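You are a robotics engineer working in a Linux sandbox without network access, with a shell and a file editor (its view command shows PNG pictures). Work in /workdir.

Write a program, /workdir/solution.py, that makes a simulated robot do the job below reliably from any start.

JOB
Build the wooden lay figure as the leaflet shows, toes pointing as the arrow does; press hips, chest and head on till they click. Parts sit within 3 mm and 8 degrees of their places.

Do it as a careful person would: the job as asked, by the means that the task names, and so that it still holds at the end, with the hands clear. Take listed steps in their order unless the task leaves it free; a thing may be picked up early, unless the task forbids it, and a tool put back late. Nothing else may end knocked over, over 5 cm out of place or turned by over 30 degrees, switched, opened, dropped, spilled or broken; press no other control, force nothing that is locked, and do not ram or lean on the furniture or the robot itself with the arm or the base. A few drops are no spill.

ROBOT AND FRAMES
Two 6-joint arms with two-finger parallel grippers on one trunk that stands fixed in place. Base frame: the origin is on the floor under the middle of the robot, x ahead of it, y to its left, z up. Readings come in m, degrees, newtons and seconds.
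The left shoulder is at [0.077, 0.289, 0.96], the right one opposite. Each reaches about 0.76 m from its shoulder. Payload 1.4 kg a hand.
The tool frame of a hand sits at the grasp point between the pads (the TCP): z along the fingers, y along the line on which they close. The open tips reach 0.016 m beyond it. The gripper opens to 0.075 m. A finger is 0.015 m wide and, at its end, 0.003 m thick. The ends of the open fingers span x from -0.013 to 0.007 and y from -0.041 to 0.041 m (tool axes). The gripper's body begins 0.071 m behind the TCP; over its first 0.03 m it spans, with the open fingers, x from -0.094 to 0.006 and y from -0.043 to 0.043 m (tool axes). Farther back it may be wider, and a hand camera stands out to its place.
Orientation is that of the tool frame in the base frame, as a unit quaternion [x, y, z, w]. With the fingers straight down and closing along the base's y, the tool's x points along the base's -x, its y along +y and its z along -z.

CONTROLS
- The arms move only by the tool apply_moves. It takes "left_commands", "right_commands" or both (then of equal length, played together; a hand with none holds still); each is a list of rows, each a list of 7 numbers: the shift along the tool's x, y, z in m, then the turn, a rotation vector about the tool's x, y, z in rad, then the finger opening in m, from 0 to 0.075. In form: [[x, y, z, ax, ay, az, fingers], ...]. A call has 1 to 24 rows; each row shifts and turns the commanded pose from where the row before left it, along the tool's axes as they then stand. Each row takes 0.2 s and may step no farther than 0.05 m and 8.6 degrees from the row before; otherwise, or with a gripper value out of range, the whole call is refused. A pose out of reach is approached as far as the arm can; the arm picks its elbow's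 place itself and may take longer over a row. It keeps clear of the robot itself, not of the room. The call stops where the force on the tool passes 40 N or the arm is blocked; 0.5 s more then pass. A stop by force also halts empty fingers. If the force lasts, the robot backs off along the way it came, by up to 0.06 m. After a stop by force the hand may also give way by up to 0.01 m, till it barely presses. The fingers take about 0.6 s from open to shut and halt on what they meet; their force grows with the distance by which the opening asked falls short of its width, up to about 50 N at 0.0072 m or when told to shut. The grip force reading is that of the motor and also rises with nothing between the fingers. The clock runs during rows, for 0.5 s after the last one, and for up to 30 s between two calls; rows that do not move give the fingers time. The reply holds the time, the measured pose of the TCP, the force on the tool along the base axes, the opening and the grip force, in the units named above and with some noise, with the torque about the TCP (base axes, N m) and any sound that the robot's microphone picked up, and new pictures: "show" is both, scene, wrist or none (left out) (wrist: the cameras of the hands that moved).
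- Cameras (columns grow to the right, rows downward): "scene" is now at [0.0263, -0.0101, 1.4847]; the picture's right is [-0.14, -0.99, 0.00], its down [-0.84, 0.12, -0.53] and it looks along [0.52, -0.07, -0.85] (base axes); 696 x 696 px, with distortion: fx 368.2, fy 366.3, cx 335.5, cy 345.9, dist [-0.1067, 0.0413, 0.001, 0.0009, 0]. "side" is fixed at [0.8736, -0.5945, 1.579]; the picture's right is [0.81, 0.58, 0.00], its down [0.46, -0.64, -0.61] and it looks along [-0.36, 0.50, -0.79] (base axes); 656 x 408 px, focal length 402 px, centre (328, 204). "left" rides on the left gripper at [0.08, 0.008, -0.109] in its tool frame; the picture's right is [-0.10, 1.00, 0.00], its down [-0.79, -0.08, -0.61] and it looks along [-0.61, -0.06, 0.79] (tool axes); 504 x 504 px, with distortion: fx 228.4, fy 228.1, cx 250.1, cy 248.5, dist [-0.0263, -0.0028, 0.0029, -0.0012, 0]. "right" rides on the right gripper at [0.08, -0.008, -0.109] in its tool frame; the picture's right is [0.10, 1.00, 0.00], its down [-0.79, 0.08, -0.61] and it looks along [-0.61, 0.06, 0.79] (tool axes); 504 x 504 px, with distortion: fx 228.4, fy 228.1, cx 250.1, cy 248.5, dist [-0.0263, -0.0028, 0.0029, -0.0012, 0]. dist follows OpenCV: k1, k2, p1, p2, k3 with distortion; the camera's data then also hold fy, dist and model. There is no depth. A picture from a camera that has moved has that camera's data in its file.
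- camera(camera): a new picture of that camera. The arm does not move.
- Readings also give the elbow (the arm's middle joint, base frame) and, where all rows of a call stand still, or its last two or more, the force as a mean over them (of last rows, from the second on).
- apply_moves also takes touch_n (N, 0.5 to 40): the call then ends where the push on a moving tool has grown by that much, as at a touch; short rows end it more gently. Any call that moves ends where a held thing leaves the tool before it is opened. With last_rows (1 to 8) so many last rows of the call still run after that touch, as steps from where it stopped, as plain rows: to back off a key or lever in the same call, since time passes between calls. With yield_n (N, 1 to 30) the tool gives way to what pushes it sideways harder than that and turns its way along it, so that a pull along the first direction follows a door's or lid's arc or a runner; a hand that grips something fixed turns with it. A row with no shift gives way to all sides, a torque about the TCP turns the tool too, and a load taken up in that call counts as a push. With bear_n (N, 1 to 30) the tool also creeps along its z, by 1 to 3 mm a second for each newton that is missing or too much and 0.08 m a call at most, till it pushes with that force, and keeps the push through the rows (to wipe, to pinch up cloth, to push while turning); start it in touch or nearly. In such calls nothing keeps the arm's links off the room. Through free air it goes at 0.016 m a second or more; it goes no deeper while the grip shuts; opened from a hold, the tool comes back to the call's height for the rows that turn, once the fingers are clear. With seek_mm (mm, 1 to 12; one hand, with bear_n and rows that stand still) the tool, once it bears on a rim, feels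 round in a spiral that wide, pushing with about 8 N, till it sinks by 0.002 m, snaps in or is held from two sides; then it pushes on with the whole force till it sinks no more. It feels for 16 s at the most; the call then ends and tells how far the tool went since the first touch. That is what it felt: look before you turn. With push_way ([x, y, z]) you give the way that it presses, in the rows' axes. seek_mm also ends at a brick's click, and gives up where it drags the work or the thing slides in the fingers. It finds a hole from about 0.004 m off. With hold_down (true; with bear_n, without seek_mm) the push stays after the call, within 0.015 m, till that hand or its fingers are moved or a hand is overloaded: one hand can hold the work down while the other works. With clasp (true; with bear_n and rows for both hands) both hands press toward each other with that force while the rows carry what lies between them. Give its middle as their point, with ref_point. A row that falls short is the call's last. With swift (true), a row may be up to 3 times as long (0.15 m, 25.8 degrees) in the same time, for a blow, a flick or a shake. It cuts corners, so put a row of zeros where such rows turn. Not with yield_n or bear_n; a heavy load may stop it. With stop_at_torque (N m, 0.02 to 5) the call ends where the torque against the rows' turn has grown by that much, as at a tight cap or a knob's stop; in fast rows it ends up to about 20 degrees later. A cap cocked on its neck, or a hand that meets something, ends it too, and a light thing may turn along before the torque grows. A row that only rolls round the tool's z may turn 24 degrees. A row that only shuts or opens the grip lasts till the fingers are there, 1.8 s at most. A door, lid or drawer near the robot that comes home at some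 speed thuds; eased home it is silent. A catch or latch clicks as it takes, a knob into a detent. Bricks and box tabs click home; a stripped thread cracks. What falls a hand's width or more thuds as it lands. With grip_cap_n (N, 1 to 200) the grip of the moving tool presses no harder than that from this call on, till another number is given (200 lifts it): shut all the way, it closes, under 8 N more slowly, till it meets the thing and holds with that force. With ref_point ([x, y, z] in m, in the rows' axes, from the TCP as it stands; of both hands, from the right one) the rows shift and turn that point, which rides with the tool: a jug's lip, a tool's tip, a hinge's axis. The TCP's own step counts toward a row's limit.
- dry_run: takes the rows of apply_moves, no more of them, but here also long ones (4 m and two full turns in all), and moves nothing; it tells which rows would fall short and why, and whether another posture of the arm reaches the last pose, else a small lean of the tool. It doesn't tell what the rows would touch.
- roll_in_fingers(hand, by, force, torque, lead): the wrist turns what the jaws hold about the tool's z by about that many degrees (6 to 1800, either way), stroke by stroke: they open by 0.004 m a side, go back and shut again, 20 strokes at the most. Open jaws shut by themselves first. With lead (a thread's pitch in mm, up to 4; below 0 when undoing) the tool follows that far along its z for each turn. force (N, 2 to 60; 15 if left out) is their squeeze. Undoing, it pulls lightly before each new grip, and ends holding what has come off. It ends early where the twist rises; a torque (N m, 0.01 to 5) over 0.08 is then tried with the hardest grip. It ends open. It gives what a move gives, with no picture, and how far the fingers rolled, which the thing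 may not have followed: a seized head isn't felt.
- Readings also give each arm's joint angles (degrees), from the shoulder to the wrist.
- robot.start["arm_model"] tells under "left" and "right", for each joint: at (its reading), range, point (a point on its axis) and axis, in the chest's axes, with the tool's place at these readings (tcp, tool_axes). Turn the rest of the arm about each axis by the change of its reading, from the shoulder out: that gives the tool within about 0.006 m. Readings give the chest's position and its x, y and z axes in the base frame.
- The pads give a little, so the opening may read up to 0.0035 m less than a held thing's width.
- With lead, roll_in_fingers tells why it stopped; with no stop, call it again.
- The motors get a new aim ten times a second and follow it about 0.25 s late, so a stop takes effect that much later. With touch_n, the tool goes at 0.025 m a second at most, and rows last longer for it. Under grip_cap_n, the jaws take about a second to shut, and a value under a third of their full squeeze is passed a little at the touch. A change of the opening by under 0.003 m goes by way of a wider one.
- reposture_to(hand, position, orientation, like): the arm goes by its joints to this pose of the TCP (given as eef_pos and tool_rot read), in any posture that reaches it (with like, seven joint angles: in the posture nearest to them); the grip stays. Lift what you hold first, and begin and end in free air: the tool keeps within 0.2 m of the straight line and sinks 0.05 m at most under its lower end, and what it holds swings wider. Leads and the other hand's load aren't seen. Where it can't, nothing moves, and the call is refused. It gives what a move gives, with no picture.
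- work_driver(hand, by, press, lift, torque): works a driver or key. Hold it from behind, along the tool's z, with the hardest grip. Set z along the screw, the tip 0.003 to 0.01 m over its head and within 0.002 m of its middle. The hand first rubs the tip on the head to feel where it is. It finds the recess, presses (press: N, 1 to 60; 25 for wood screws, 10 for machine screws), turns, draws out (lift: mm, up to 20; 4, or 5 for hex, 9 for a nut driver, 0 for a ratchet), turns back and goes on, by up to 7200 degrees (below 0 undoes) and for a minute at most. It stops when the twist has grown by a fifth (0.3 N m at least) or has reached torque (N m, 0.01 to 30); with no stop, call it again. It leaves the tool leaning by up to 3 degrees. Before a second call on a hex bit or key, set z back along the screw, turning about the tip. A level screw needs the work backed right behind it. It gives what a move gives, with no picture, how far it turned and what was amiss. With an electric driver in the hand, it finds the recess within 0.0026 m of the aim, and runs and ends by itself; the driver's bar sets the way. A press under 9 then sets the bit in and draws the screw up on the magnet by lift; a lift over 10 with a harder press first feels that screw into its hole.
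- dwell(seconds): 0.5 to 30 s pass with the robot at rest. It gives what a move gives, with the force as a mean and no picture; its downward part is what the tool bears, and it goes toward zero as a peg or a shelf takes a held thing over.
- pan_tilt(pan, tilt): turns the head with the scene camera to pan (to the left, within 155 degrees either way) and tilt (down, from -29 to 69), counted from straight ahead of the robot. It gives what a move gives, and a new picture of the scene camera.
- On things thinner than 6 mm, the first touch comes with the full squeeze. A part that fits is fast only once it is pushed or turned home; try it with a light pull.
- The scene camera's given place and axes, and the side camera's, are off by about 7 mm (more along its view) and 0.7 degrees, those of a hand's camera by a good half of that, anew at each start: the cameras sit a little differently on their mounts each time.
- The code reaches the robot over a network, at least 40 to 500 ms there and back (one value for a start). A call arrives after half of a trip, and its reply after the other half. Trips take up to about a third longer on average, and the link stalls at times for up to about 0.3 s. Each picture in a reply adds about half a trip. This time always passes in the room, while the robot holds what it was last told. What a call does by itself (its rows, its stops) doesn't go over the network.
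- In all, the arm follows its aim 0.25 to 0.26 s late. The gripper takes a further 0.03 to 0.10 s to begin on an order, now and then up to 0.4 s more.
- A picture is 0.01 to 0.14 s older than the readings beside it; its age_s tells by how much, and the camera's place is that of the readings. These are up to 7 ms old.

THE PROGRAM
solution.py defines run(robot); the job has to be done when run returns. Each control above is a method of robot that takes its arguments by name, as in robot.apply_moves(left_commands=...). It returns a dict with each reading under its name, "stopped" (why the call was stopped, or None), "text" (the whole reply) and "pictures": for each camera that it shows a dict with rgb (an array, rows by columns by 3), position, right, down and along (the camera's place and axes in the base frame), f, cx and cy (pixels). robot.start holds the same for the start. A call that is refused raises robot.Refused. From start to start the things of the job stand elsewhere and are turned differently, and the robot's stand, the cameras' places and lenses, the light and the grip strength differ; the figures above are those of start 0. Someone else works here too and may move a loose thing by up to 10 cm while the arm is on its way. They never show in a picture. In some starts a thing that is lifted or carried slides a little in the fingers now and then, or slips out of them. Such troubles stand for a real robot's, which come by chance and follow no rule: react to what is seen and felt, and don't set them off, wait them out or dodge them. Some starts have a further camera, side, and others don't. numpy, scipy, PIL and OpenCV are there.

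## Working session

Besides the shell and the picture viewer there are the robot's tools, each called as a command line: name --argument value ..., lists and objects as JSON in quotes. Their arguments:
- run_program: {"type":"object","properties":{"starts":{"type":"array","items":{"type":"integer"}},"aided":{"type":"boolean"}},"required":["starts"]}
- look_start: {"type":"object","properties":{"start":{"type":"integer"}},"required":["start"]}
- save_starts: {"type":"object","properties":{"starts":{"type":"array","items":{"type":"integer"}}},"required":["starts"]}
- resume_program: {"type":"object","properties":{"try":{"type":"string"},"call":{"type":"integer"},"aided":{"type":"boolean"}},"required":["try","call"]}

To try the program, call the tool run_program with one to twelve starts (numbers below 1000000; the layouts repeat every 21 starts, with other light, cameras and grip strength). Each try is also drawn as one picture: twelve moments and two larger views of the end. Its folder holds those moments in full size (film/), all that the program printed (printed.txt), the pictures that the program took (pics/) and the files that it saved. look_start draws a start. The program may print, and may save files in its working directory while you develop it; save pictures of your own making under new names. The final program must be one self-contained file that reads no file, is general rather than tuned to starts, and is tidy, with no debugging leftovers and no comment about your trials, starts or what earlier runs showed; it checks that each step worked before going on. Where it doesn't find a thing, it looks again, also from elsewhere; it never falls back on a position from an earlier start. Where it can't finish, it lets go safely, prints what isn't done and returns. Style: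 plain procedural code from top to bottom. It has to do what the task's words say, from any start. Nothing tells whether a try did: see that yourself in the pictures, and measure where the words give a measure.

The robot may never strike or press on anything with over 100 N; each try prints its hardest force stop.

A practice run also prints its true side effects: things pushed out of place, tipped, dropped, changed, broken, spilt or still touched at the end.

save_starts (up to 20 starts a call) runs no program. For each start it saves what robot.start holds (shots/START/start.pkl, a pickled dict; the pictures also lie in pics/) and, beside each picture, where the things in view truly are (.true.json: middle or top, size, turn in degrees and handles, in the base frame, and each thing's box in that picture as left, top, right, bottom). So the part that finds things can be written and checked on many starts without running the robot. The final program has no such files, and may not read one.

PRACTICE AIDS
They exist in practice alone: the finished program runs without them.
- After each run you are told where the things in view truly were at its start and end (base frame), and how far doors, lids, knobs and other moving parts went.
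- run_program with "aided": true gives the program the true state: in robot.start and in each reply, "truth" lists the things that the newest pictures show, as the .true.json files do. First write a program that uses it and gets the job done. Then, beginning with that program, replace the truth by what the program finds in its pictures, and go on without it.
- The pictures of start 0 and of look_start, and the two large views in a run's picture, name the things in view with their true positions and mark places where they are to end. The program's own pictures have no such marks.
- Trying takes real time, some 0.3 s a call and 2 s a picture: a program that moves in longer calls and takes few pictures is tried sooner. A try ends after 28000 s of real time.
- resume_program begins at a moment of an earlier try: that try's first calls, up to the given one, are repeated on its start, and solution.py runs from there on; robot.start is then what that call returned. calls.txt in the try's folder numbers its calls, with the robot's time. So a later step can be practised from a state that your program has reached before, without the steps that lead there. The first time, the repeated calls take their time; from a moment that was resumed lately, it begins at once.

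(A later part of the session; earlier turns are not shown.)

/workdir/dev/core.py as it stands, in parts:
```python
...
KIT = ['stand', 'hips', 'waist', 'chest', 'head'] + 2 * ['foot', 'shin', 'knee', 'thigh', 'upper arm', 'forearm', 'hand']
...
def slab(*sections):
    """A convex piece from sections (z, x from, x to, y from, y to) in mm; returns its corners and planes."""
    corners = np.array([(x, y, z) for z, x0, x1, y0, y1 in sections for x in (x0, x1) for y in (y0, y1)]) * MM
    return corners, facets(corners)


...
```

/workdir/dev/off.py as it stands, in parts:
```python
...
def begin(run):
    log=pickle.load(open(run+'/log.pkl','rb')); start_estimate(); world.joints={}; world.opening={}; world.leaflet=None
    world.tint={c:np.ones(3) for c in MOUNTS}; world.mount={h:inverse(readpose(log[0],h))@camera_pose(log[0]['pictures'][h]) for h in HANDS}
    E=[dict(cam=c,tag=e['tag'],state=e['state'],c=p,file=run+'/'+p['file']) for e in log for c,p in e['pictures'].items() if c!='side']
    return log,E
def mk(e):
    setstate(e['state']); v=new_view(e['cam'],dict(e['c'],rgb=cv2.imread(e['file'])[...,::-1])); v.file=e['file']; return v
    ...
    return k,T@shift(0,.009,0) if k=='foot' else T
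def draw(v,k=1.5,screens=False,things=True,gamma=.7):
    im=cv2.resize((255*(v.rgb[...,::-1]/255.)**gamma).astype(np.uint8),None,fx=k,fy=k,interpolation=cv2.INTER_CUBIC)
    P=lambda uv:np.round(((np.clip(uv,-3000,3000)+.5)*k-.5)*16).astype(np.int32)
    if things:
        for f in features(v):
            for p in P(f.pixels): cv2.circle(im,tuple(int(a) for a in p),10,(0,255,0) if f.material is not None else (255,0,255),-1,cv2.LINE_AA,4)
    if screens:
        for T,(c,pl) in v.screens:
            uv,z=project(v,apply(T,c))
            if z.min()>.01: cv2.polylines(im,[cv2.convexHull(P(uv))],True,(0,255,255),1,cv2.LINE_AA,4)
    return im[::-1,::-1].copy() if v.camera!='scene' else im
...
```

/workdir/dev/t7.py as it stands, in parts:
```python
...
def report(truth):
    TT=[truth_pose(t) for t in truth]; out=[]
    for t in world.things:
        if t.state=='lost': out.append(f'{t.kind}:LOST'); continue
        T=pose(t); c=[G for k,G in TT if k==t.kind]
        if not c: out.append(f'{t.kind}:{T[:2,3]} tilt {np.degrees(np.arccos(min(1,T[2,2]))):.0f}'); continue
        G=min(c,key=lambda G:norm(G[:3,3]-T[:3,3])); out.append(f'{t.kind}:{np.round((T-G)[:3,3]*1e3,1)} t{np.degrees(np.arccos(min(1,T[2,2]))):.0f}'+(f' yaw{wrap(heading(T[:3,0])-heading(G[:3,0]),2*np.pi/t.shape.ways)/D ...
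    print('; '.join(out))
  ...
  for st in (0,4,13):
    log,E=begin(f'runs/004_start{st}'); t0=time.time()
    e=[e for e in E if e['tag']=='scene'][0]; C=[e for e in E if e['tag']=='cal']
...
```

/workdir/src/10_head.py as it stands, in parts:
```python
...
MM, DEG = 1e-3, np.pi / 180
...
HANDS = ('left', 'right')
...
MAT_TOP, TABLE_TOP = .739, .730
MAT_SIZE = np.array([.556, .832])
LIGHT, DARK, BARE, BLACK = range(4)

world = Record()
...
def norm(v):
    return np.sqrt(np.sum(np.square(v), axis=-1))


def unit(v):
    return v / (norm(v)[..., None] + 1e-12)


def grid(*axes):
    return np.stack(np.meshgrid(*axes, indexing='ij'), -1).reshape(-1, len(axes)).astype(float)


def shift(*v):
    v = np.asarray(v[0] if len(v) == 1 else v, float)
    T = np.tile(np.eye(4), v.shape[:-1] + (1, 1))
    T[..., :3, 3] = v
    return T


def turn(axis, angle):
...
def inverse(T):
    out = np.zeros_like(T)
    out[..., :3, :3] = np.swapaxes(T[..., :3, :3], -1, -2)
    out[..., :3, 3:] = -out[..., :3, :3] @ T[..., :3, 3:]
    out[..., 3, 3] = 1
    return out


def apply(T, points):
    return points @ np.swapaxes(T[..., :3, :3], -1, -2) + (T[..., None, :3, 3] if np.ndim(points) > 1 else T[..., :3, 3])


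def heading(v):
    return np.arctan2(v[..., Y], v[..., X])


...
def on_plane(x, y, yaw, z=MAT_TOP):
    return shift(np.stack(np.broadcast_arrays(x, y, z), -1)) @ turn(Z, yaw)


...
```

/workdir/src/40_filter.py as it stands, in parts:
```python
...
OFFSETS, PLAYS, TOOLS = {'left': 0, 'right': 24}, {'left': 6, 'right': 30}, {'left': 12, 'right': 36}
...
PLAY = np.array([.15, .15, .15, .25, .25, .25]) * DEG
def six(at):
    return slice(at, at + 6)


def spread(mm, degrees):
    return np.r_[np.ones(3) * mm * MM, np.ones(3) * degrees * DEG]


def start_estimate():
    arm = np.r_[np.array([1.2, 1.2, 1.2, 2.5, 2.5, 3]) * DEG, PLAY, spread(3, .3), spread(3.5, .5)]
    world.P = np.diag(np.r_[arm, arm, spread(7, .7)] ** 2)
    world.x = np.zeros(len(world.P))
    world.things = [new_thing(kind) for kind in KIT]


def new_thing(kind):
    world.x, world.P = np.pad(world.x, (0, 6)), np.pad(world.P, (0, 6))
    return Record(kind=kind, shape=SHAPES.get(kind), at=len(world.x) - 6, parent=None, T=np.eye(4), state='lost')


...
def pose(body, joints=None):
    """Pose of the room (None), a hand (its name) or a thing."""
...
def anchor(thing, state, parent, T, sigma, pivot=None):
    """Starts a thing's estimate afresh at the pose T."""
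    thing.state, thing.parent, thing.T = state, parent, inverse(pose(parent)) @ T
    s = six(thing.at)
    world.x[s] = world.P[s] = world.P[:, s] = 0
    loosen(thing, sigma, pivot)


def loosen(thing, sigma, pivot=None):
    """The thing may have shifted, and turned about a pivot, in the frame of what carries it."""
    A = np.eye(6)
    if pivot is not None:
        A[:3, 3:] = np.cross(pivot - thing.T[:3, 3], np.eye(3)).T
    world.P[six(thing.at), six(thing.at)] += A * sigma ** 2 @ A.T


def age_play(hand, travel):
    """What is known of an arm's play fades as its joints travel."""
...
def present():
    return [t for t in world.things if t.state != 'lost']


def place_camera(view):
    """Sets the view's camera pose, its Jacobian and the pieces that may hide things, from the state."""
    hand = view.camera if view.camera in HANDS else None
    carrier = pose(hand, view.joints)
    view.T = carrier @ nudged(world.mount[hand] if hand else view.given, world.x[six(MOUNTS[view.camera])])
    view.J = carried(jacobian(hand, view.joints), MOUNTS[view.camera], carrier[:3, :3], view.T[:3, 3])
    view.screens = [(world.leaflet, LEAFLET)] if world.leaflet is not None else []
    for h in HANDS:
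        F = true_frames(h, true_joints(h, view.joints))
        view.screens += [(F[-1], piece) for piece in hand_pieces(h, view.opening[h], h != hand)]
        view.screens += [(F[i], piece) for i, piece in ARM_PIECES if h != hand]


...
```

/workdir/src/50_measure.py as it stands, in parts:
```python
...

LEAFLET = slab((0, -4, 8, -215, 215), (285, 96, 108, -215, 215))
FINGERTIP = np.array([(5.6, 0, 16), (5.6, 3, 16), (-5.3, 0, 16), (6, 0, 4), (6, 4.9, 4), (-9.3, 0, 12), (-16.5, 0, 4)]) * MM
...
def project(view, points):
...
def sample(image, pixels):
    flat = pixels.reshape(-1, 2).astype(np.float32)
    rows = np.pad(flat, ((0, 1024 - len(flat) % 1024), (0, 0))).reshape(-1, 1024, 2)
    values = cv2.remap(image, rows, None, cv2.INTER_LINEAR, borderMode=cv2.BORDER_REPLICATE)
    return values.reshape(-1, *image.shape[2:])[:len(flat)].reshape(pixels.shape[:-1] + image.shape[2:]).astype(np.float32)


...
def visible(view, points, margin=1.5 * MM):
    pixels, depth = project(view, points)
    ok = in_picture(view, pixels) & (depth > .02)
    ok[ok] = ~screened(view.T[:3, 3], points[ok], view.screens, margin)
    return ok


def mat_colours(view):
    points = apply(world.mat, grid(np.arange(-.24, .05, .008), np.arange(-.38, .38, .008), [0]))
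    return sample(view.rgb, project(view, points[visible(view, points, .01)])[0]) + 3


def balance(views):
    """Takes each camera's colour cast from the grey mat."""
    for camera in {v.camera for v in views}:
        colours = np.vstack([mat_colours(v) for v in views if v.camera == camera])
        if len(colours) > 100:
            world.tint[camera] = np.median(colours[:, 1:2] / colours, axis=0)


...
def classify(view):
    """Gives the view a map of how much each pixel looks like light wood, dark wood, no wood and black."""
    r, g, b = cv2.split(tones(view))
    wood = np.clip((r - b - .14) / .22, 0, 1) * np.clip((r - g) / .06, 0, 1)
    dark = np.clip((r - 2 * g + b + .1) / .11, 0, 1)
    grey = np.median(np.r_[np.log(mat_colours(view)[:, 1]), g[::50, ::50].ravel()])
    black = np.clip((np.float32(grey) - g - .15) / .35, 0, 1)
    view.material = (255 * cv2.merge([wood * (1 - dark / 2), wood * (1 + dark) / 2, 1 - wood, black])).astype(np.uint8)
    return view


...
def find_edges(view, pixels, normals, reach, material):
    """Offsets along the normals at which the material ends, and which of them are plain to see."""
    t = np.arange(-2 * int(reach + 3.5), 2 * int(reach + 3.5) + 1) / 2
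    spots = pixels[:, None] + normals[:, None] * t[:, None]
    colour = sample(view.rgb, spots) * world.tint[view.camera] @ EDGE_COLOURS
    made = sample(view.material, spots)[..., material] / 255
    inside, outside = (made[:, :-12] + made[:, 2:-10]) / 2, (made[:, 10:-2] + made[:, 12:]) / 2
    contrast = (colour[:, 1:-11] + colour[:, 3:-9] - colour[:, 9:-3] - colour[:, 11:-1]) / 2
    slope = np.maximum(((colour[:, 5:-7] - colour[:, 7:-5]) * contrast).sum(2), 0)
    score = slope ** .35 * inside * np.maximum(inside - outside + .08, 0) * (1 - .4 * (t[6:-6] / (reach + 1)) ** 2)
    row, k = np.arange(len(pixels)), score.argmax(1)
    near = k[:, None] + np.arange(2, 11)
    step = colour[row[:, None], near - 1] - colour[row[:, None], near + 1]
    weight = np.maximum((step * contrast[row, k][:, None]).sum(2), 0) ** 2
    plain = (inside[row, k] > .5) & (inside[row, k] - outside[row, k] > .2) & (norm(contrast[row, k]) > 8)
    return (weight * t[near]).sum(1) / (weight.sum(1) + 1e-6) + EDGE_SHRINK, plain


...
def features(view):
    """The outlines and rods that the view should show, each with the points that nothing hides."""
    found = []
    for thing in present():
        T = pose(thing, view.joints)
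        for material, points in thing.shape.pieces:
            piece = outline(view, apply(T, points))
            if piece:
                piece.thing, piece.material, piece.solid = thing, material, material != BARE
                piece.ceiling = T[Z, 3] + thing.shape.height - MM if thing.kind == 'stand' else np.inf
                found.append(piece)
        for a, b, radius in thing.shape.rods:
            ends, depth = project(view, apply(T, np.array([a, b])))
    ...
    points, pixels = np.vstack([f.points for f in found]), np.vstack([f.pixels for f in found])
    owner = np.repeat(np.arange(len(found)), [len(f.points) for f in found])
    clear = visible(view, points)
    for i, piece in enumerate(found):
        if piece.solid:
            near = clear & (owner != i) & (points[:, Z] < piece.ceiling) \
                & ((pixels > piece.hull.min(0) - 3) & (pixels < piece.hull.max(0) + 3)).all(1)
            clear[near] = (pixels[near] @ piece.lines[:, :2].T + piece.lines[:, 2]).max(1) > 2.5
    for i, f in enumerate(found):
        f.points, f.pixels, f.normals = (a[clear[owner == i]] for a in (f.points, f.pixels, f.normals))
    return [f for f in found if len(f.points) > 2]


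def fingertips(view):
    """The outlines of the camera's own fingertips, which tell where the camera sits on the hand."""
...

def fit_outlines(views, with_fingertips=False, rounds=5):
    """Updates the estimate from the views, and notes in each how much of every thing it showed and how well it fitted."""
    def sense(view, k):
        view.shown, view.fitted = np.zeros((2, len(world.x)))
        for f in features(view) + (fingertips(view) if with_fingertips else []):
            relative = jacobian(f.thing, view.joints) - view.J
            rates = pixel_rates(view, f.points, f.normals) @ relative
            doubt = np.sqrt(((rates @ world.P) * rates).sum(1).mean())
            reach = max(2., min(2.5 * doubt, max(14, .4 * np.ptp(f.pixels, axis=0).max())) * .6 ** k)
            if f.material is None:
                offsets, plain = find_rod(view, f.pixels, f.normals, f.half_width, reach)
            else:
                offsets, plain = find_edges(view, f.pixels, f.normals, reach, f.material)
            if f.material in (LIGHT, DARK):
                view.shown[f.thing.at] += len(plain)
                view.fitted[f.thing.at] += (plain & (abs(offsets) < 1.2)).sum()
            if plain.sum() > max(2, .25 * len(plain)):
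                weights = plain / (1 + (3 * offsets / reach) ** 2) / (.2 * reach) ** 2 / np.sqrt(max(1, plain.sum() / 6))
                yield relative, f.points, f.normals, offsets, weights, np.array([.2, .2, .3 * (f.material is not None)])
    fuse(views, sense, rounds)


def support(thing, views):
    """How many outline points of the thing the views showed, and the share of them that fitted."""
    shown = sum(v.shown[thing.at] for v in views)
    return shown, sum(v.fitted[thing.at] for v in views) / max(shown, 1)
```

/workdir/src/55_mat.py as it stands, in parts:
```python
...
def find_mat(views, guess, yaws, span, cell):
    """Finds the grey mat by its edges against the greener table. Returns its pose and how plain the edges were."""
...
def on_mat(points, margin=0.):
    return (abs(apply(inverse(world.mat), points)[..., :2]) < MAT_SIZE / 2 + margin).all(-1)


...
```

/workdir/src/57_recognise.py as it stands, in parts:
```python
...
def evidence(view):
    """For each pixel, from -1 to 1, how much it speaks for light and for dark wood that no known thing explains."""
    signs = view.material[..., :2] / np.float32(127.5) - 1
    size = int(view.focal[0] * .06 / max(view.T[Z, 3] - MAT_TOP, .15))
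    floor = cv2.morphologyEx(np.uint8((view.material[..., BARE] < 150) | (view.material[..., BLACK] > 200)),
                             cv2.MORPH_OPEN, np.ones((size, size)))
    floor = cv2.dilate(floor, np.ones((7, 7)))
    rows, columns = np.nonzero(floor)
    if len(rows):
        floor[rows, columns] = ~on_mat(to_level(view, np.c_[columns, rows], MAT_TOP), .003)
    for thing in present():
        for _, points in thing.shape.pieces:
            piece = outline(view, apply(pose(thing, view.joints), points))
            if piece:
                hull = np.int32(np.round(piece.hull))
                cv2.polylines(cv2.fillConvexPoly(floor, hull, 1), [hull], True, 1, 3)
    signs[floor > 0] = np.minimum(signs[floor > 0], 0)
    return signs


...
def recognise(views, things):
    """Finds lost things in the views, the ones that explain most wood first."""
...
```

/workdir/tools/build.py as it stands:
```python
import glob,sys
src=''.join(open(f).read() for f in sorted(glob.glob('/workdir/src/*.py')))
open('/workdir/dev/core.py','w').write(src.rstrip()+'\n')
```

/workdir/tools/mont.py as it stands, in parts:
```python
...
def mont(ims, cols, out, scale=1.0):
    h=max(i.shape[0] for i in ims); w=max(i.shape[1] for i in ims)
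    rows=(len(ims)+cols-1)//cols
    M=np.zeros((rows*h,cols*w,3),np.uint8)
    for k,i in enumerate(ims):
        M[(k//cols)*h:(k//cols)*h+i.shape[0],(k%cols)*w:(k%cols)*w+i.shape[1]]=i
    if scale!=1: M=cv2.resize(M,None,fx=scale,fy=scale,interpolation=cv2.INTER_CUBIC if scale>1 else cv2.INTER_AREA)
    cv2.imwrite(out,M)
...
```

View /workdir/view/a.png

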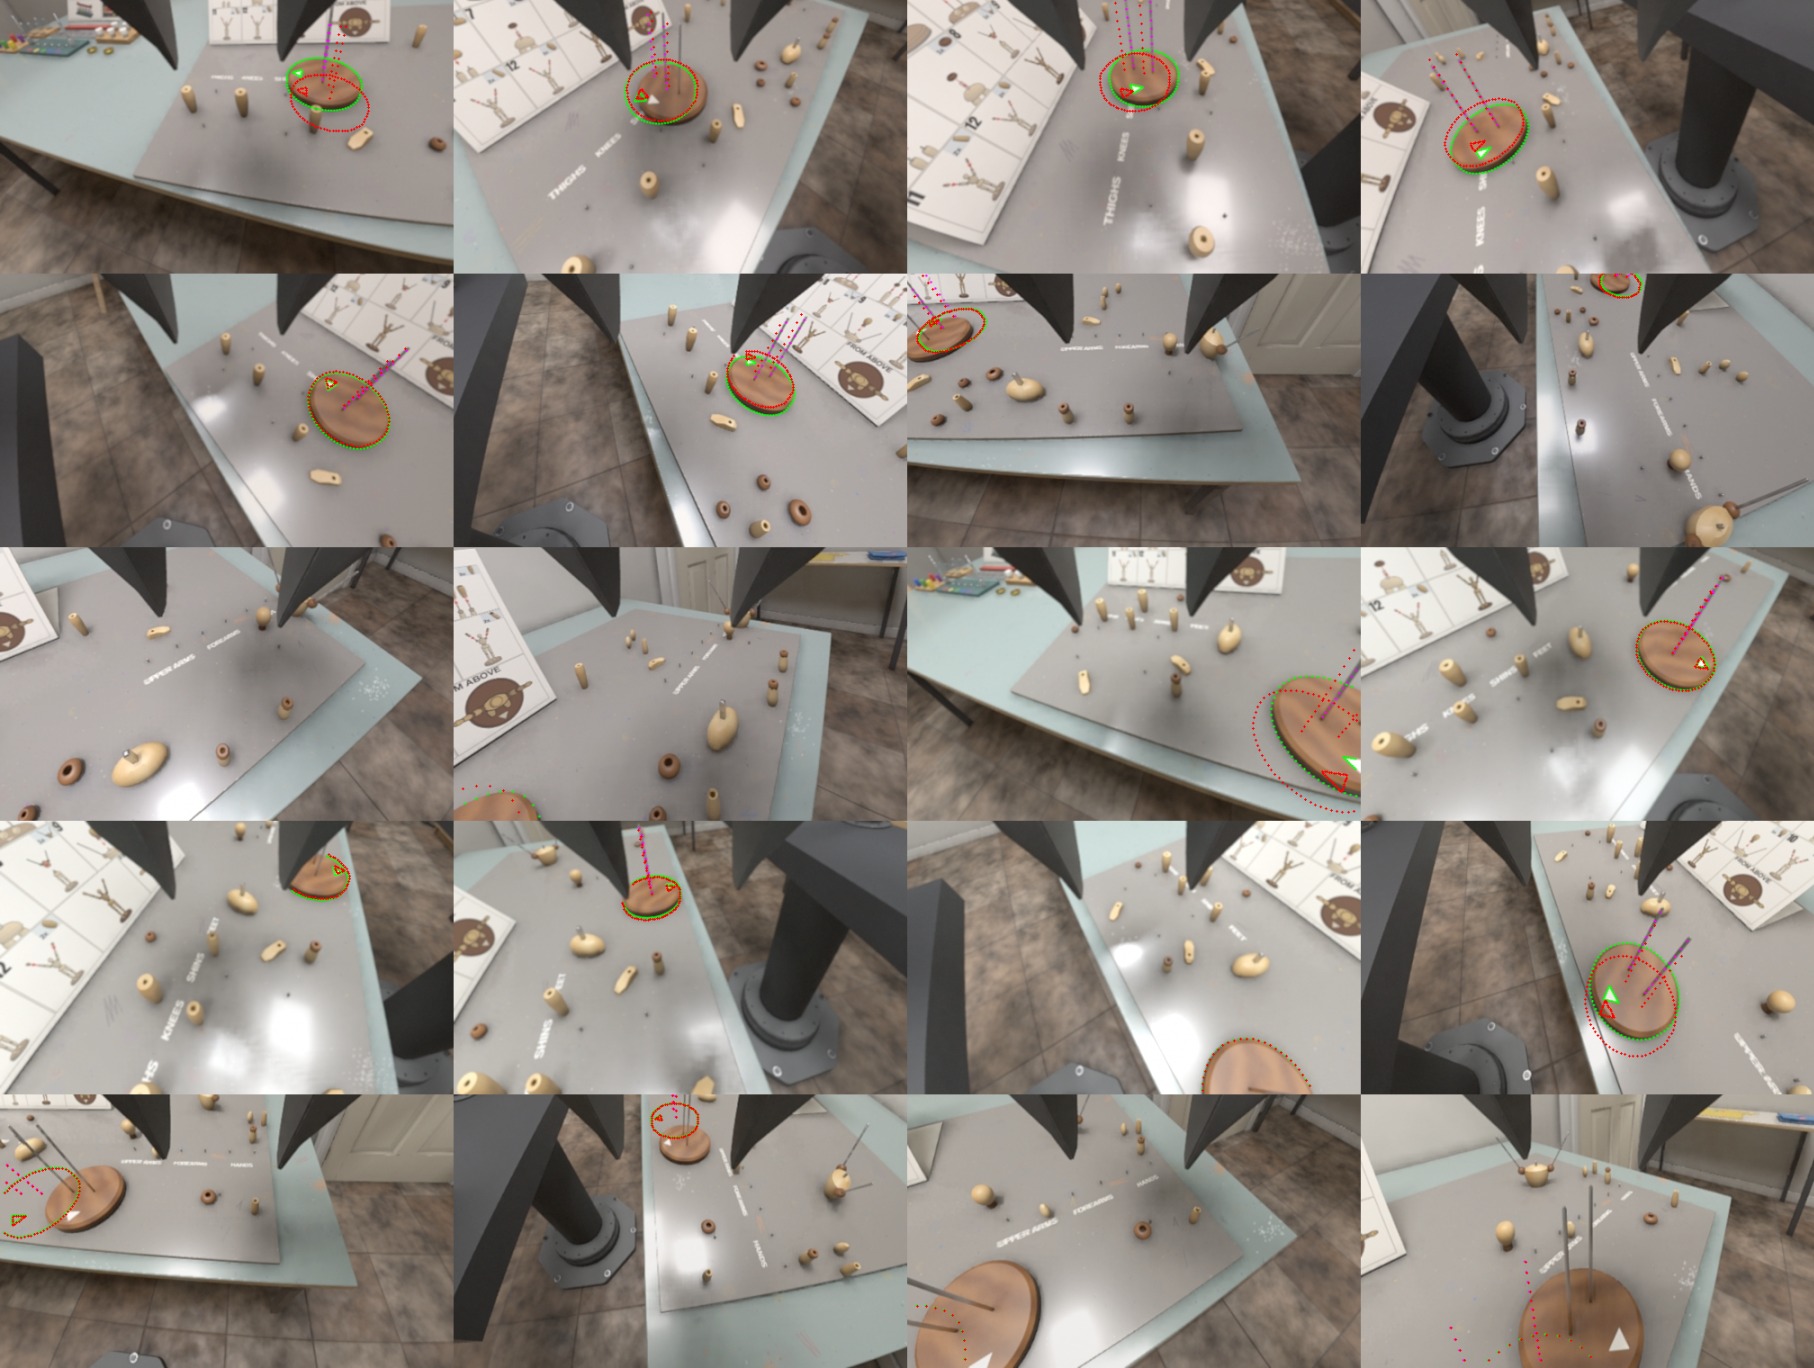

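```bash
cd /workdir; python - <<'E'
import re
s=open('src/10_head.py').read()
s=s.replace("LIGHT, DARK, BARE, BLACK = range(4)","LIGHT, DARK, BARE, BLACK, GREY = range(5)")
open('src/10_head.py','w').write(s)
s=open('src/40_filter.py').read()
s=s.replace("    world.things = [new_thing(kind) for kind in KIT]\n","    world.things, world.mat = [new_thing(kind) for kind in KIT], new_thing('mat')\n")
s=s.replace("    view.screens = [(world.leaflet, LEAFLET)] if world.leaflet is not None else []\n","    view.screens = [(pose(world.mat), LEAFLET)] if world.mat.state != 'lost' else []\n")
open('src/40_filter.py','w').write(s)
s=open('src/50_measure.py').read()
s=s.replace("LEAFLET = slab((0, -4, 8, -215, 215), (285, 96, 108, -215, 215))","LEAFLET = slab((0, 72, 260, -20, 412), (285, 170, 182, -20, 412))")
s=s.replace("apply(world.mat,","apply(pose(world.mat),")
s=s.replace('''"""Gives the view a map of how much each pixel looks like light wood, dark wood, no wood and black."""''','''"""Gives the view maps of how much each pixel looks like light wood, dark wood, no wood, black and not green."""''')
s=s.replace("""    view.material = (255 * cv2.merge([wood * (1 - dark / 2), wood * (1 + dark) / 2, 1 - wood, black])).astype(np.uint8)
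""","""    maps = wood * (1 - dark / 2), wood * (1 + dark) / 2, 1 - wood, black, np.clip((r - g + .14) / .09, 0, 1)
    view.material = (255 * np.array(maps)).astype(np.uint8)
""")
s=s.replace("made = sample(view.material, spots)[..., material] / 255","made = sample(view.material[material], spots) / 255")
s=s.replace('''def fit_outlines(views, with_fingertips=False, rounds=5):''','''def mat_edges(view):
    """The four edges of the mat as the view should show them."""
    found = []
    for axis, s in grid([X, Y], [-1, 1]).astype(int):
        T = pose(world.mat) @ turn(Z, heading(s * np.eye(2)[axis])) @ shift(MAT_SIZE[axis] / 2, 0, 0)
        side_shows = apply(inverse(T), view.T[:3, 3])[X] > 0
        points = apply(T, grid([0], np.linspace(-.48, .48, 40) * MAT_SIZE[1 - axis], [side_shows * (TABLE_TOP - MAT_TOP)]))
        points = points[visible(view, points, .01)]
        if len(points) > 4:
            pixels = project(view, points)[0]
            normals = unit(project(view, points + T[:3, Y] * MM)[0] - pixels)[:, ::-1] * [1, -1]
            normals *= np.sign(((project(view, points + T[:3, X] * MM)[0] - pixels) * normals).sum(1, keepdims=True))
            found.append(Record(thing=world.mat, material=GREY, points=points, pixels=pixels, normals=normals))
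    return found


def fit_outlines(views, sources=(features,), rounds=5):''')
s=s.replace("for f in features(view) + (fingertips(view) if with_fingertips else []):","for f in [f for source in sources for f in source(view)]:")
s=s.replace("""    found = []
    for s in (-1, 1):
        T = pose(view.camera""","""    found = []
    for s in (-1, 1) if view.camera in HANDS else ():
        T = pose(view.camera""")
s=s.replace("""            if f.material is None:
                offsets, plain = find_rod""","""            if f.material is None:
                if reach > 4:
                    continue
                offsets, plain = find_rod""")
s=s.replace("""            if f.material in (LIGHT, DARK):""","""            if f.material in (LIGHT, DARK, GREY):""")
# rods that overlap in the picture are left out
s=s.replace("""    for i, f in enumerate(found):
        f.points,""","""        elif piece.material is None:
            near = clear & (owner != i) & np.array([f.material is None for f in found])[owner]
            across = ((pixels[near, None] - piece.pixels) * piece.normals).sum(2)
            clear[near] = ~((abs(across) < 2 * piece.half_width + 3) & (norm(pixels[near, None] - piece.pixels) < 12)).any(1)
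    for i, f in enumerate(found):
        f.points,""")
open('src/50_measure.py','w').write(s)
s=open('src/55_mat.py').read()
s=s.replace("inverse(world.mat)","inverse(pose(world.mat))")
open('src/55_mat.py','w').write(s)
s=open('src/57_recognise.py').read()
s=s.replace("apply(world.mat,","apply(pose(world.mat),").replace("signs = view.material[..., :2] / np.float32(127.5) - 1","signs = np.dstack(view.material[:2]) / np.float32(127.5) - 1")
s=s.replace("view.material[..., BARE]","view.material[BARE]").replace("view.material[..., BLACK]","view.material[BLACK]")
open('src/57_recognise.py','w').write(s)
s=open('dev/off.py').read()
s=s.replace("def draw(v,k=1.5,screens=False,things=True,gamma=.7):","def draw(v,k=1.5,screens=False,things=True,gamma=.7,mat=False):").replace("for f in features(v):","for f in features(v)+(mat_edges(v)+fingertips(v) if mat else []):")
open('dev/off.py','w').write(s)
E
python tools/build.py; cat > dev/t8.py <<'E'
from off import *
from t7 import report
ims=[]
for st in (0,4,13):
    log,E=begin(f'runs/004_start{st}'); t0=time.time()
    e=[e for e in E if e['tag']=='scene'][0]; C=[e for e in E if e['tag']=='cal']
    sc=mk(e); T,s=find_mat([sc],on_plane(.6,0,0),np.arange(-70,71,3)*DEG,.35,.01); anchor(world.mat,'fixed',None,T,spread([15,15,0],[0,0,2]))
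    V=[mk(C[i]) for i in (3,6,10,12,1,16,19,22,29,31)]
    balance([sc]+V); [classify(v) for v in [sc]+V]
    for v in [sc]+V:
        for h in HANDS: age_play(h,np.ones(6))
        place_camera(v); F=mat_edges(v); fit_outlines([v],(fingertips,mat_edges),8); print(round(support(world.mat,[v])[1],2),end=' ')
    for h in HANDS: age_play(h,np.ones(6)*3)
    for h in HANDS: print(h,world.x[six(OFFSETS[h])]/DEG,world.x[six(TOOLS[h])][:3]*1e3)
    for v in [sc]+V: place_camera(v)
    print(time.time()-t0); recognise([sc]+V,world.things); report(log[0]['truth']); print(time.time()-t0)
    ims+=[draw(v,1,mat=True)[200:504,:504] for v in [sc]+V[::2]+V[-1:]+V[7:8]]
mont(ims,4,'view/a.png',.9)
E
python dev/t8.py
```

```text
0.92 1.0 0.96 1.0 0.95 0.87 0.94 0.97 0.82 1.0 1.0 left [ 0.31  1.39 -0.48  1.34 -0.17  3.16] [-1.22 -1.08 -1.56]
right [ 1.1  -1.52  1.   -1.65  0.09  1.34] [ 2.74 -0.32  0.73]
1.816438913345337
stand:[-2.   1.3  0. ] t0 yaw-9; hips:[ 0.44 -0.18] tilt 0; waist:[3.4 2.4 6.3] t45; chest:[ 0.55 -0.49] tilt 0; head:[ 0.54 -0.42] tilt 0; foot:[-9.4 14.   0. ] t0 yaw-178; shin:[  7.3 202.2   0. ] t0; knee:[0.7 4.1 0. ] t0; thigh:[-1.6 -0.2  0. ] t0; upper arm:LOST; forearm:[ 17.6 145.6   0. ] t0; hand:[-326.8  -77.2    0. ] t0 yaw-36; foot:[1.1 5.5 0. ] t0 yaw4; shin:[-2.1 -0.2  0. ] t0; knee:[-1.5 11.   8.3] t90; thigh:LOST; upper arm:LOST; forearm:[  -9.  -158.1    0. ] t0; hand:[-1.9  7.4  0. ] t0 yaw32
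6.611706256866455
0.6 0.49 0.17 0.0 0.35 0.43 0.4 0.59 0.74 0.8 0.72 left [ 0.32  0.53  0.2   2.08  1.14 -0.32] [-0.48  0.42 -0.24]
right [-0.61  0.23  0.62 -0.83 -3.2   2.03] [-1.2  -0.53  1.16]
2.042905330657959
stand:[-7.8  4.7  0. ] t0 yaw1; hips:[ 0.46 -0.38] tilt 0; waist:[-3.6  3.9  0. ] t0; chest:[ 0.72 -0.21] tilt 0; head:[ 0.42 -0.17] tilt 0; foot:[-13.  16.   0.] t0 yaw174; shin:[-7.1 -2.   0. ] t0; knee:[-12.3   5.6   8.3] t90; thigh:[-8.1 -1.   0. ] t0; upper arm:[-4.1  6.2  0. ] t0; forearm:[92.  96.9  0. ] t0; hand:[169.3 651.4   6.7] t90 yaw30; foot:LOST; shin:LOST; knee:LOST; thigh:[-7.7 -3.1  0. ] t0; upper arm:LOST; forearm:[-54.3 530.5   0. ] t0; hand:[-0.7  2.5  0. ] t0 yaw30
7.169306993484497
0.98 1.0 0.81 0.88 0.92 0.83 0.89 1.0 0.9 0.88 0.91 left [ 0.19  1.14 -0.08  3.66 -0.85 -1.58] [ 0.64 -1.19 -1.07]
right [ 0.48 -0.07  0.32  1.93 -0.53 -0.71] [-0.13  0.04 -0.38]
2.1876919269561768
stand:LOST; hips:[0.53 0.08] tilt 0; waist:[-35.8 333.3   6.3] t45; chest:[ 0.71 -0.27] tilt 0; head:[ 0.59 -0.12] tilt 0; foot:[-2.3 13.3  0. ] t0 yaw-168; shin:[49.3 -7.   0. ] t0; knee:[-241.8 -242.5    8.3] t90; thigh:LOST; upper arm:LOST; forearm:[-66.   29.1   0. ] t0; hand:[-16.7 -25.5   0. ] t0 yaw10; foot:LOST; shin:[ 8.6 77.3  0. ] t0; knee:[-227.7 -496.8    8.3] t90; thigh:LOST; upper arm:LOST; forearm:[119.4 568.1   0. ] t0; hand:[-9.1  4.4  0. ] t0 yaw-5
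7.092056035995483
```

View /workdir/view/a.png

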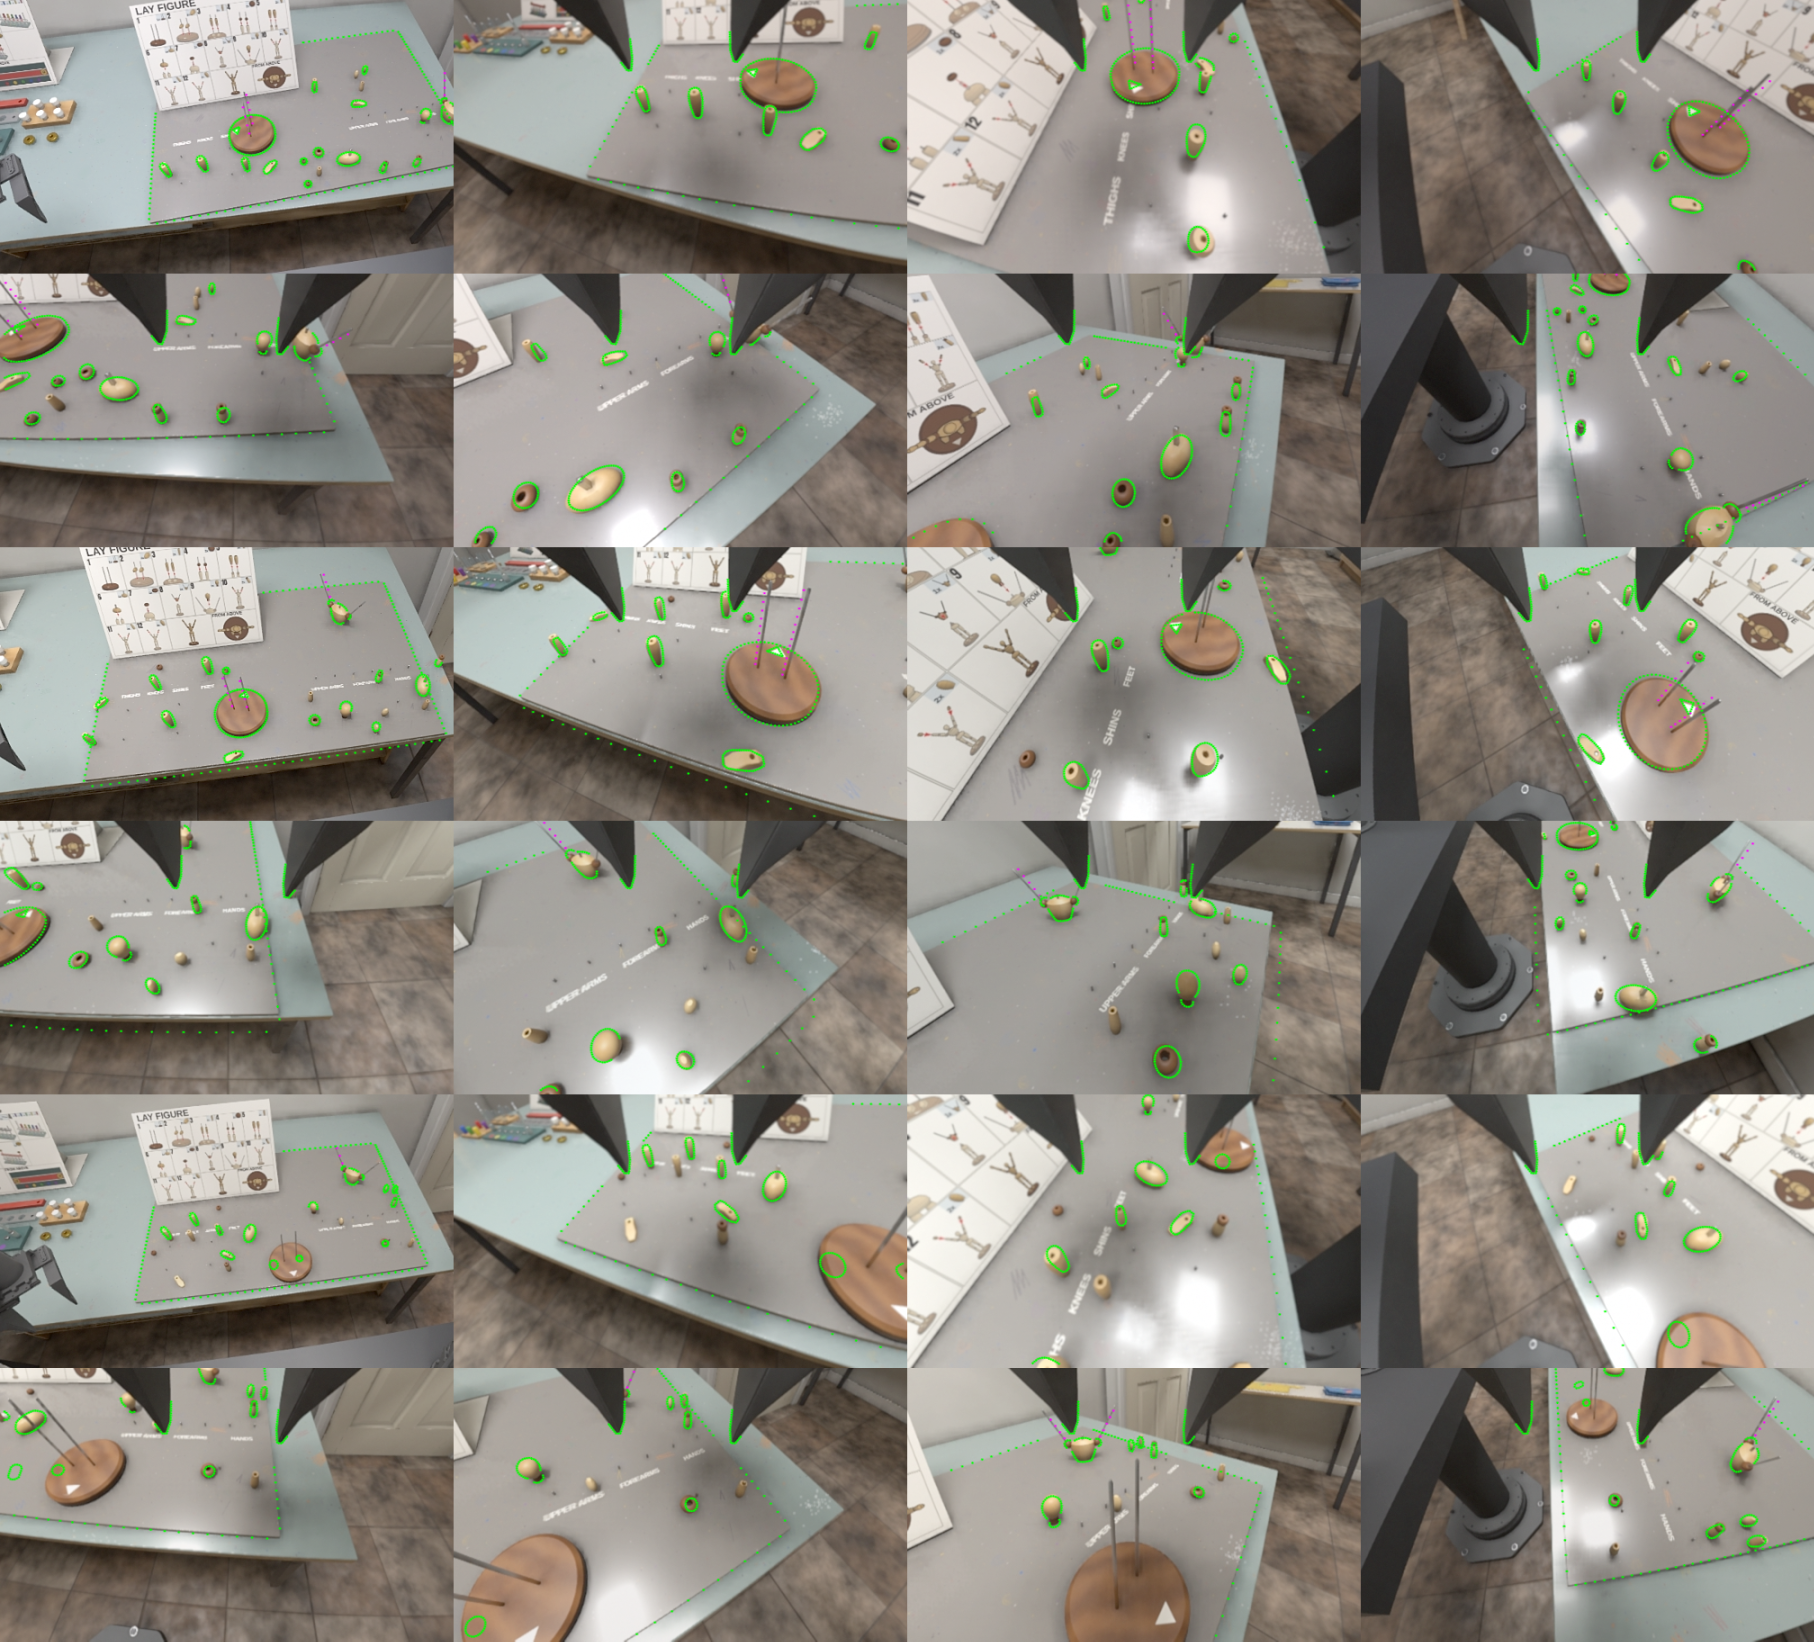

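```bash
cd /workdir; python - <<'E'
s=open('src/50_measure.py').read()
s=s.replace('"""The four edges of the mat as the view should show them."""','"""The back and side edges of the mat as the view should show them."""')
s=s.replace("for axis, s in grid([X, Y], [-1, 1]).astype(int):","for axis, s in (X, 1), (Y, 1), (Y, -1):")
open('src/50_measure.py','w').write(s)
s=open('src/40_filter.py').read()
s=s.replace('''def start_estimate():
    arm = np.r_[np.array([1.2, 1.2, 1.2, 2.5, 2.5, 3]) * DEG, PLAY, spread(3, .3), spread(3.5, .5)]
    world.P = np.diag(np.r_[arm, arm, spread(7, .7)] ** 2)
    world.x = np.zeros(len(world.P))
''','''ARM_DOUBT = np.r_[np.array([1.2, 1.2, 1.2, 2.5, 2.5, 3]) * DEG, PLAY, spread(3, .3), spread(3.5, .5)]
ROBOT_DOUBT = np.r_[ARM_DOUBT, ARM_DOUBT, spread(7, .7)]


def start_estimate():
    world.x, world.P = np.zeros(len(ROBOT_DOUBT)), np.diag(ROBOT_DOUBT ** 2)
''')
open('src/40_filter.py','w').write(s)
E
python tools/build.py; cat > dev/t8.py <<'E'
from off import *
from t7 import report
ims=[]
def sweep(views,sources,rounds):
    for v in views:
        for h in HANDS: age_play(h,np.ones(6))
        fit_outlines([v],sources,rounds)
for st in (0,4,13):
    log,E=begin(f'runs/004_start{st}'); t0=time.time()
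    e=[e for e in E if e['tag']=='scene'][0]; C=[e for e in E if e['tag']=='cal']
    sc=mk(e); T,s=find_mat([sc],on_plane(.6,0,0),np.arange(-70,71,3)*DEG,.35,.01); anchor(world.mat,'fixed',None,T,spread([15,15,0],[0,0,2]))
    V=[sc]+[mk(C[i]) for i in (3,6,10,12,1,16,19,22,29,31)]
    balance(V); [classify(v) for v in V]
    recognise([sc],world.things[:1]); loosen(world.things[0],spread([8,8,0],0))
    sweep(V,(fingertips,mat_edges,features),8); print([round(support(world.mat,[v])[1],2) for v in V])
    for it in range(2):
        for v in V: place_camera(v)
        for t in world.things: t.state='lost'
        recognise(V,world.things); report(log[0]['truth']); print(time.time()-t0)
        n=len(ROBOT_DOUBT); world.P[:n,:n]+=np.diag((ROBOT_DOUBT/3)**2); loosen(world.mat,spread([5,5,0],[0,0,.5]))
        for t in present(): loosen(t,spread([3,3,0],0))
        sweep(V,(fingertips,mat_edges,features),5)
        for h in HANDS: print(h,world.x[six(OFFSETS[h])]/DEG,world.x[six(TOOLS[h])][:3]*1e3)
        for h in HANDS: age_play(h,np.ones(6)*3)
    report(log[0]['truth']); print([round(float(support(t,V)[1]),2) for t in world.things],time.time()-t0)
    for v in V: place_camera(v)
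    ims+=[draw(v,1,mat=True)[200:504,:504] for v in V[:1]+V[1::2]+V[-1:]+V[8:9]]
mont(ims,4,'view/a.png',.9)
E
python dev/t8.py
```

```text
[np.float64(0.93), np.float64(1.0), np.float64(1.0), np.float64(0.0), np.float64(1.0), np.float64(1.0), np.float64(0.89), np.float64(0.7), np.float64(0.79), np.float64(0.96), np.float64(1.0)]
stand:[-3.8  5.4  0. ] t0 yaw-9; hips:[ 0.44 -0.17] tilt 0; waist:[-1.3  7.7  0. ] t0; chest:[ 0.55 -0.49] tilt 0; head:[ 0.54 -0.41] tilt 0; foot:[-0.4  7.5  0. ] t0 yaw2; shin:[  5.8 209.1   0. ] t0; knee:[0.3 6.4 0. ] t0; thigh:[-3.5  6.5  0. ] t0; upper arm:LOST; forearm:[ 42.2 186.9   0. ] t0; hand:[-330.4   13.     0. ] t0 yaw-66; foot:[ 0.2 10.4  0. ] t0 yaw4; shin:[-2.6 10.6  0. ] t0; knee:[-1.9  7.7  0. ] t0; thigh:LOST; upper arm:LOST; forearm:[  -4.  -244.6    0. ] t0; hand:[-0.9 11.4  0. ] t0 yaw32
6.008572340011597
left [ 0.76  1.44 -0.99  2.1  -0.12  3.24] [-1.27  0.03  0.51]
right [ 1.4  -0.94  1.73 -2.97  0.1   1.27] [-0.83 -0.37  0.24]
stand:[-3.2  6.3  0. ] t0 yaw6; hips:[ 0.56 -0.5 ] tilt 90; waist:[-0.   8.2  0. ] t0; chest:LOST; head:[ 0.55 -0.41] tilt 0; foot:[-12.   20.3   0. ] t0 yaw-178; shin:[  4.9 207.9   0. ] t0; knee:[1.8 7.3 0. ] t0; thigh:[ -23.5 -334.8   10.5] t90; upper arm:LOST; forearm:[ 43. 187.   0.] t0; hand:[-323.8  -73.4    0. ] t0 yaw-66; foot:[-0.8 11.8  0. ] t0 yaw4; shin:[ 0.9 12.3  0. ] t0; knee:[-0.9  8.3  0. ] t0; thigh:[-2.9  4.5  0. ] t0; upper arm:LOST; forearm:[  -5.9 -156.8    0. ] t0; hand:[-320.2  177.2    0. ] t0 yaw-66
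11.201668500900269
left [ 0.8   1.33 -1.01  2.24 -0.1   3.14] [-1.04 -0.02  1.68]
right [ 1.46 -0.7   1.93 -3.36  0.14  1.12] [-1.45  0.01 -1.86]
stand:[-0.9  8.8 -0.4] t0 yaw1; hips:[ 0.56 -0.5 ] tilt 86; waist:[2.3 8.6 0. ] t0; chest:LOST; head:[ 0.55 -0.41] tilt 0; foot:[-11.5  20.    0.2] t0 yaw-177; shin:[  4.2 205.5   0.3] t0; knee:[ 2.6  6.9 -0.4] t0; thigh:[ -22.8 -335.8   10.1] t87; upper arm:LOST; forearm:[ 42.7 187.7   0.6] t0; hand:[-322.6  -72.    -0. ] t0 yaw-68; foot:[ 2.9 13.1 -0. ] t0 yaw1; shin:[ 0.3 13.4 -0.4] t0; knee:[ 1.7  8.5 -0.2] t0; thigh:[-2.3  6.4 -0.4] t0; upper arm:LOST; forearm:[  -4.7 -156.1    0.3] t0; hand:[-319.1  177.7    0.1] t0 yaw-60
[0.97, 0.32, 0.99, 0.0, 0.99, 0.86, 0.42, 0.98, 0.33, 0.0, 0.58, 0.67, 0.99, 0.96, 0.99, 1.0, 0.0, 0.78, 0.67] 12.268779993057251
[np.float64(0.89), np.float64(0.95), np.float64(0.78), np.float64(0.0), np.float64(0.86), np.float64(0.76), np.float64(0.82), np.float64(0.86), np.float64(0.91), np.float64(0.92), np.float64(0.95)]
stand:[-10.8   5.1   0. ] t0 yaw1; hips:[ 0.46 -0.37] tilt 0; waist:[-4.7  6.4  0. ] t0; chest:[ 0.73 -0.21] tilt 0; head:[ 0.41 -0.16] tilt 0; foot:[-1.9  9.8  8.3] t90 yaw9; shin:[-7.1  5.6  0. ] t0; knee:[-7.   6.1  0. ] t0; thigh:[-6.8  4.9  0. ] t0; upper arm:[-3.2  9.5  0. ] t0; forearm:[ 89.8 101.8   0. ] t0; hand:[149.1 677.4   6.7] t90 yaw30; foot:LOST; shin:LOST; knee:LOST; thigh:[-6.   5.8  0. ] t0; upper arm:LOST; forearm:[-4.5  8.1  0. ] t0; hand:[-3.7  7.5  0. ] t0 yaw0
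5.501363754272461
left [1.42 0.61 0.05 2.29 1.23 0.38] [-0.11  0.11  0.28]
right [-0.19 -0.89  1.86 -1.36 -3.33  2.19] [-0.8  -0.57  0.23]
stand:[-10.1   6.    0. ] t0 yaw1; hips:[ 0.47 -0.37] tilt 0; waist:[-3.8  6.   0. ] t0; chest:[ 0.72 -0.21] tilt 0; head:[ 0.41 -0.16] tilt 0; foot:[-0.7 10.5  8.3] t90 yaw9; shin:[-5.7  7.3  0. ] t0; knee:[-6.4  7.   0. ] t0; thigh:[-6.6  6.2  0. ] t0; upper arm:[-1.6 10.4  0. ] t0; forearm:[ 90.9 102.    0. ] t0; hand:[-3.   6.6  0. ] t0 yaw30; foot:LOST; shin:LOST; knee:LOST; thigh:[-6.3  5.6  0. ] t0; upper arm:LOST; forearm:[-3.6  8.3  0. ] t0; hand:[  3.4 -95.5   0. ] t0 yaw0
10.388937711715698
left [1.45 0.61 0.   2.34 1.22 0.39] [-0.16  0.09  0.55]
right [-0.19 -0.95  2.22 -1.73 -3.31  2.17] [-1.25 -0.21 -0.71]
stand:[-5.  6.  0.] t0 yaw1; hips:[ 0.47 -0.37] tilt 0; waist:[-3.1  7.2  0.4] t0; chest:[ 0.73 -0.21] tilt 0; head:[ 0.42 -0.16] tilt 0; foot:[0.2 7.5 5.2] t84 yaw12; shin:[-8.1  5.1 -0.1] t0; knee:[-6.6  6.9  0. ] t0; thigh:[-7.   6.6 -0.1] t0; upper arm:[-1.5 12.4  0.1] t0; forearm:[ 90.9 103.3   0.3] t0; hand:[-1.3  8.3 -0.1] t0 yaw7; foot:LOST; shin:LOST; knee:LOST; thigh:[-6.5  4.3 -0.1] t0; upper arm:LOST; forearm:[-3.8  7.8 -0.1] t0; hand:[  4.5 -93.7   0.2] t0 yaw7
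[0.97, 0.97, 1.0, 1.0, 1.0, 0.69, 0.99, 1.0, 1.0, 0.98, 0.78, 1.0, 0.0, 0.0, 0.0, 0.99, 0.0, 0.99, 0.8] 12.06342101097107
[np.float64(0.98), np.float64(1.0), np.float64(0.83), np.float64(0.0), np.float64(0.87), np.float64(1.0), np.float64(0.95), np.float64(1.0), np.float64(0.95), np.float64(0.85), np.float64(0.85)]
stand:LOST; hips:[0.53 0.08] tilt 0; waist:[-37.7 331.8   6.3] t45; chest:[ 0.7  -0.27] tilt 0; head:[ 0.59 -0.12] tilt 0; foot:[-15.4  -1.6   0. ] t0 yaw-3; shin:[46.6 -7.2  0. ] t0; knee:[-230.3 -237.3    8.3] t90; thigh:LOST; upper arm:LOST; forearm:[-68.2  28.7   0. ] t0; hand:[-19.6 -28.    0. ] t0 yaw-5; foot:LOST; shin:[ 3.9 77.3  0. ] t0; knee:[-230.1 -500.2    8.3] t90; thigh:LOST; upper arm:LOST; forearm:[115.  570.1   0. ] t0; hand:[ -5.2 462.8   0. ] t0 yaw41
5.164034366607666
left [ 0.22  1.47 -0.48  4.02 -0.68 -1.65] [-0.34  0.13  1.24]
right [ 0.13 -0.43  1.64  0.83 -0.65 -1.2 ] [-1.22 -0.48  0.54]
stand:LOST; hips:[0.53 0.08] tilt 0; waist:[-34.9 320.    6.3] t45; chest:[ 0.7  -0.27] tilt 0; head:[ 0.58 -0.12] tilt 0; foot:LOST; shin:[46.9 -7.9  0. ] t0; knee:[-241.5 -245.2    8.3] t90; thigh:LOST; upper arm:LOST; forearm:[ 25.3 530.9   6.8] t90; hand:[-19.9 -27.2   0. ] t0 yaw-5; foot:LOST; shin:[ 5.7 75.7  0. ] t0; knee:[-228.9 -497.9    8.3] t90; thigh:LOST; upper arm:LOST; forearm:[-66.4  29.2   0. ] t0; hand:[  7.2 378.8   0. ] t0 yaw-19
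9.641293048858643
left [ 0.17  1.7  -0.91  4.26 -0.69 -1.68] [-0.57 -0.38  2.06]
right [ 0.   -0.46  1.88  0.61 -0.68 -1.25] [-1.41 -0.53 -0.13]
stand:LOST; hips:[0.53 0.08] tilt 0; waist:[-36.8 334.9   7. ] t45; chest:[ 0.7  -0.28] tilt 0; head:[ 0.59 -0.12] tilt 0; foot:LOST; shin:[44.8 -9.4  0.1] t0; knee:[-234.3 -242.     9.5] t91; thigh:LOST; upper arm:LOST; forearm:[ 24.7 530.4   6.5] t98; hand:[-19.  -26.9   0.2] t0 yaw5; foot:LOST; shin:[-0.4 67.9  0.2] t0; knee:[-227.3 -497.9    7.9] t91; thigh:LOST; upper arm:LOST; forearm:[-67.1  29.7   0.4] t0; hand:[  5.3 377.6   0.2] t0 yaw-18
[0.0, 0.97, 0.12, 1.0, 1.0, 0.0, 0.52, 0.11, 0.0, 0.0, 0.53, 0.88, 0.0, 0.63, 0.4, 0.0, 0.0, 0.8, 0.62] 10.634531021118164
```

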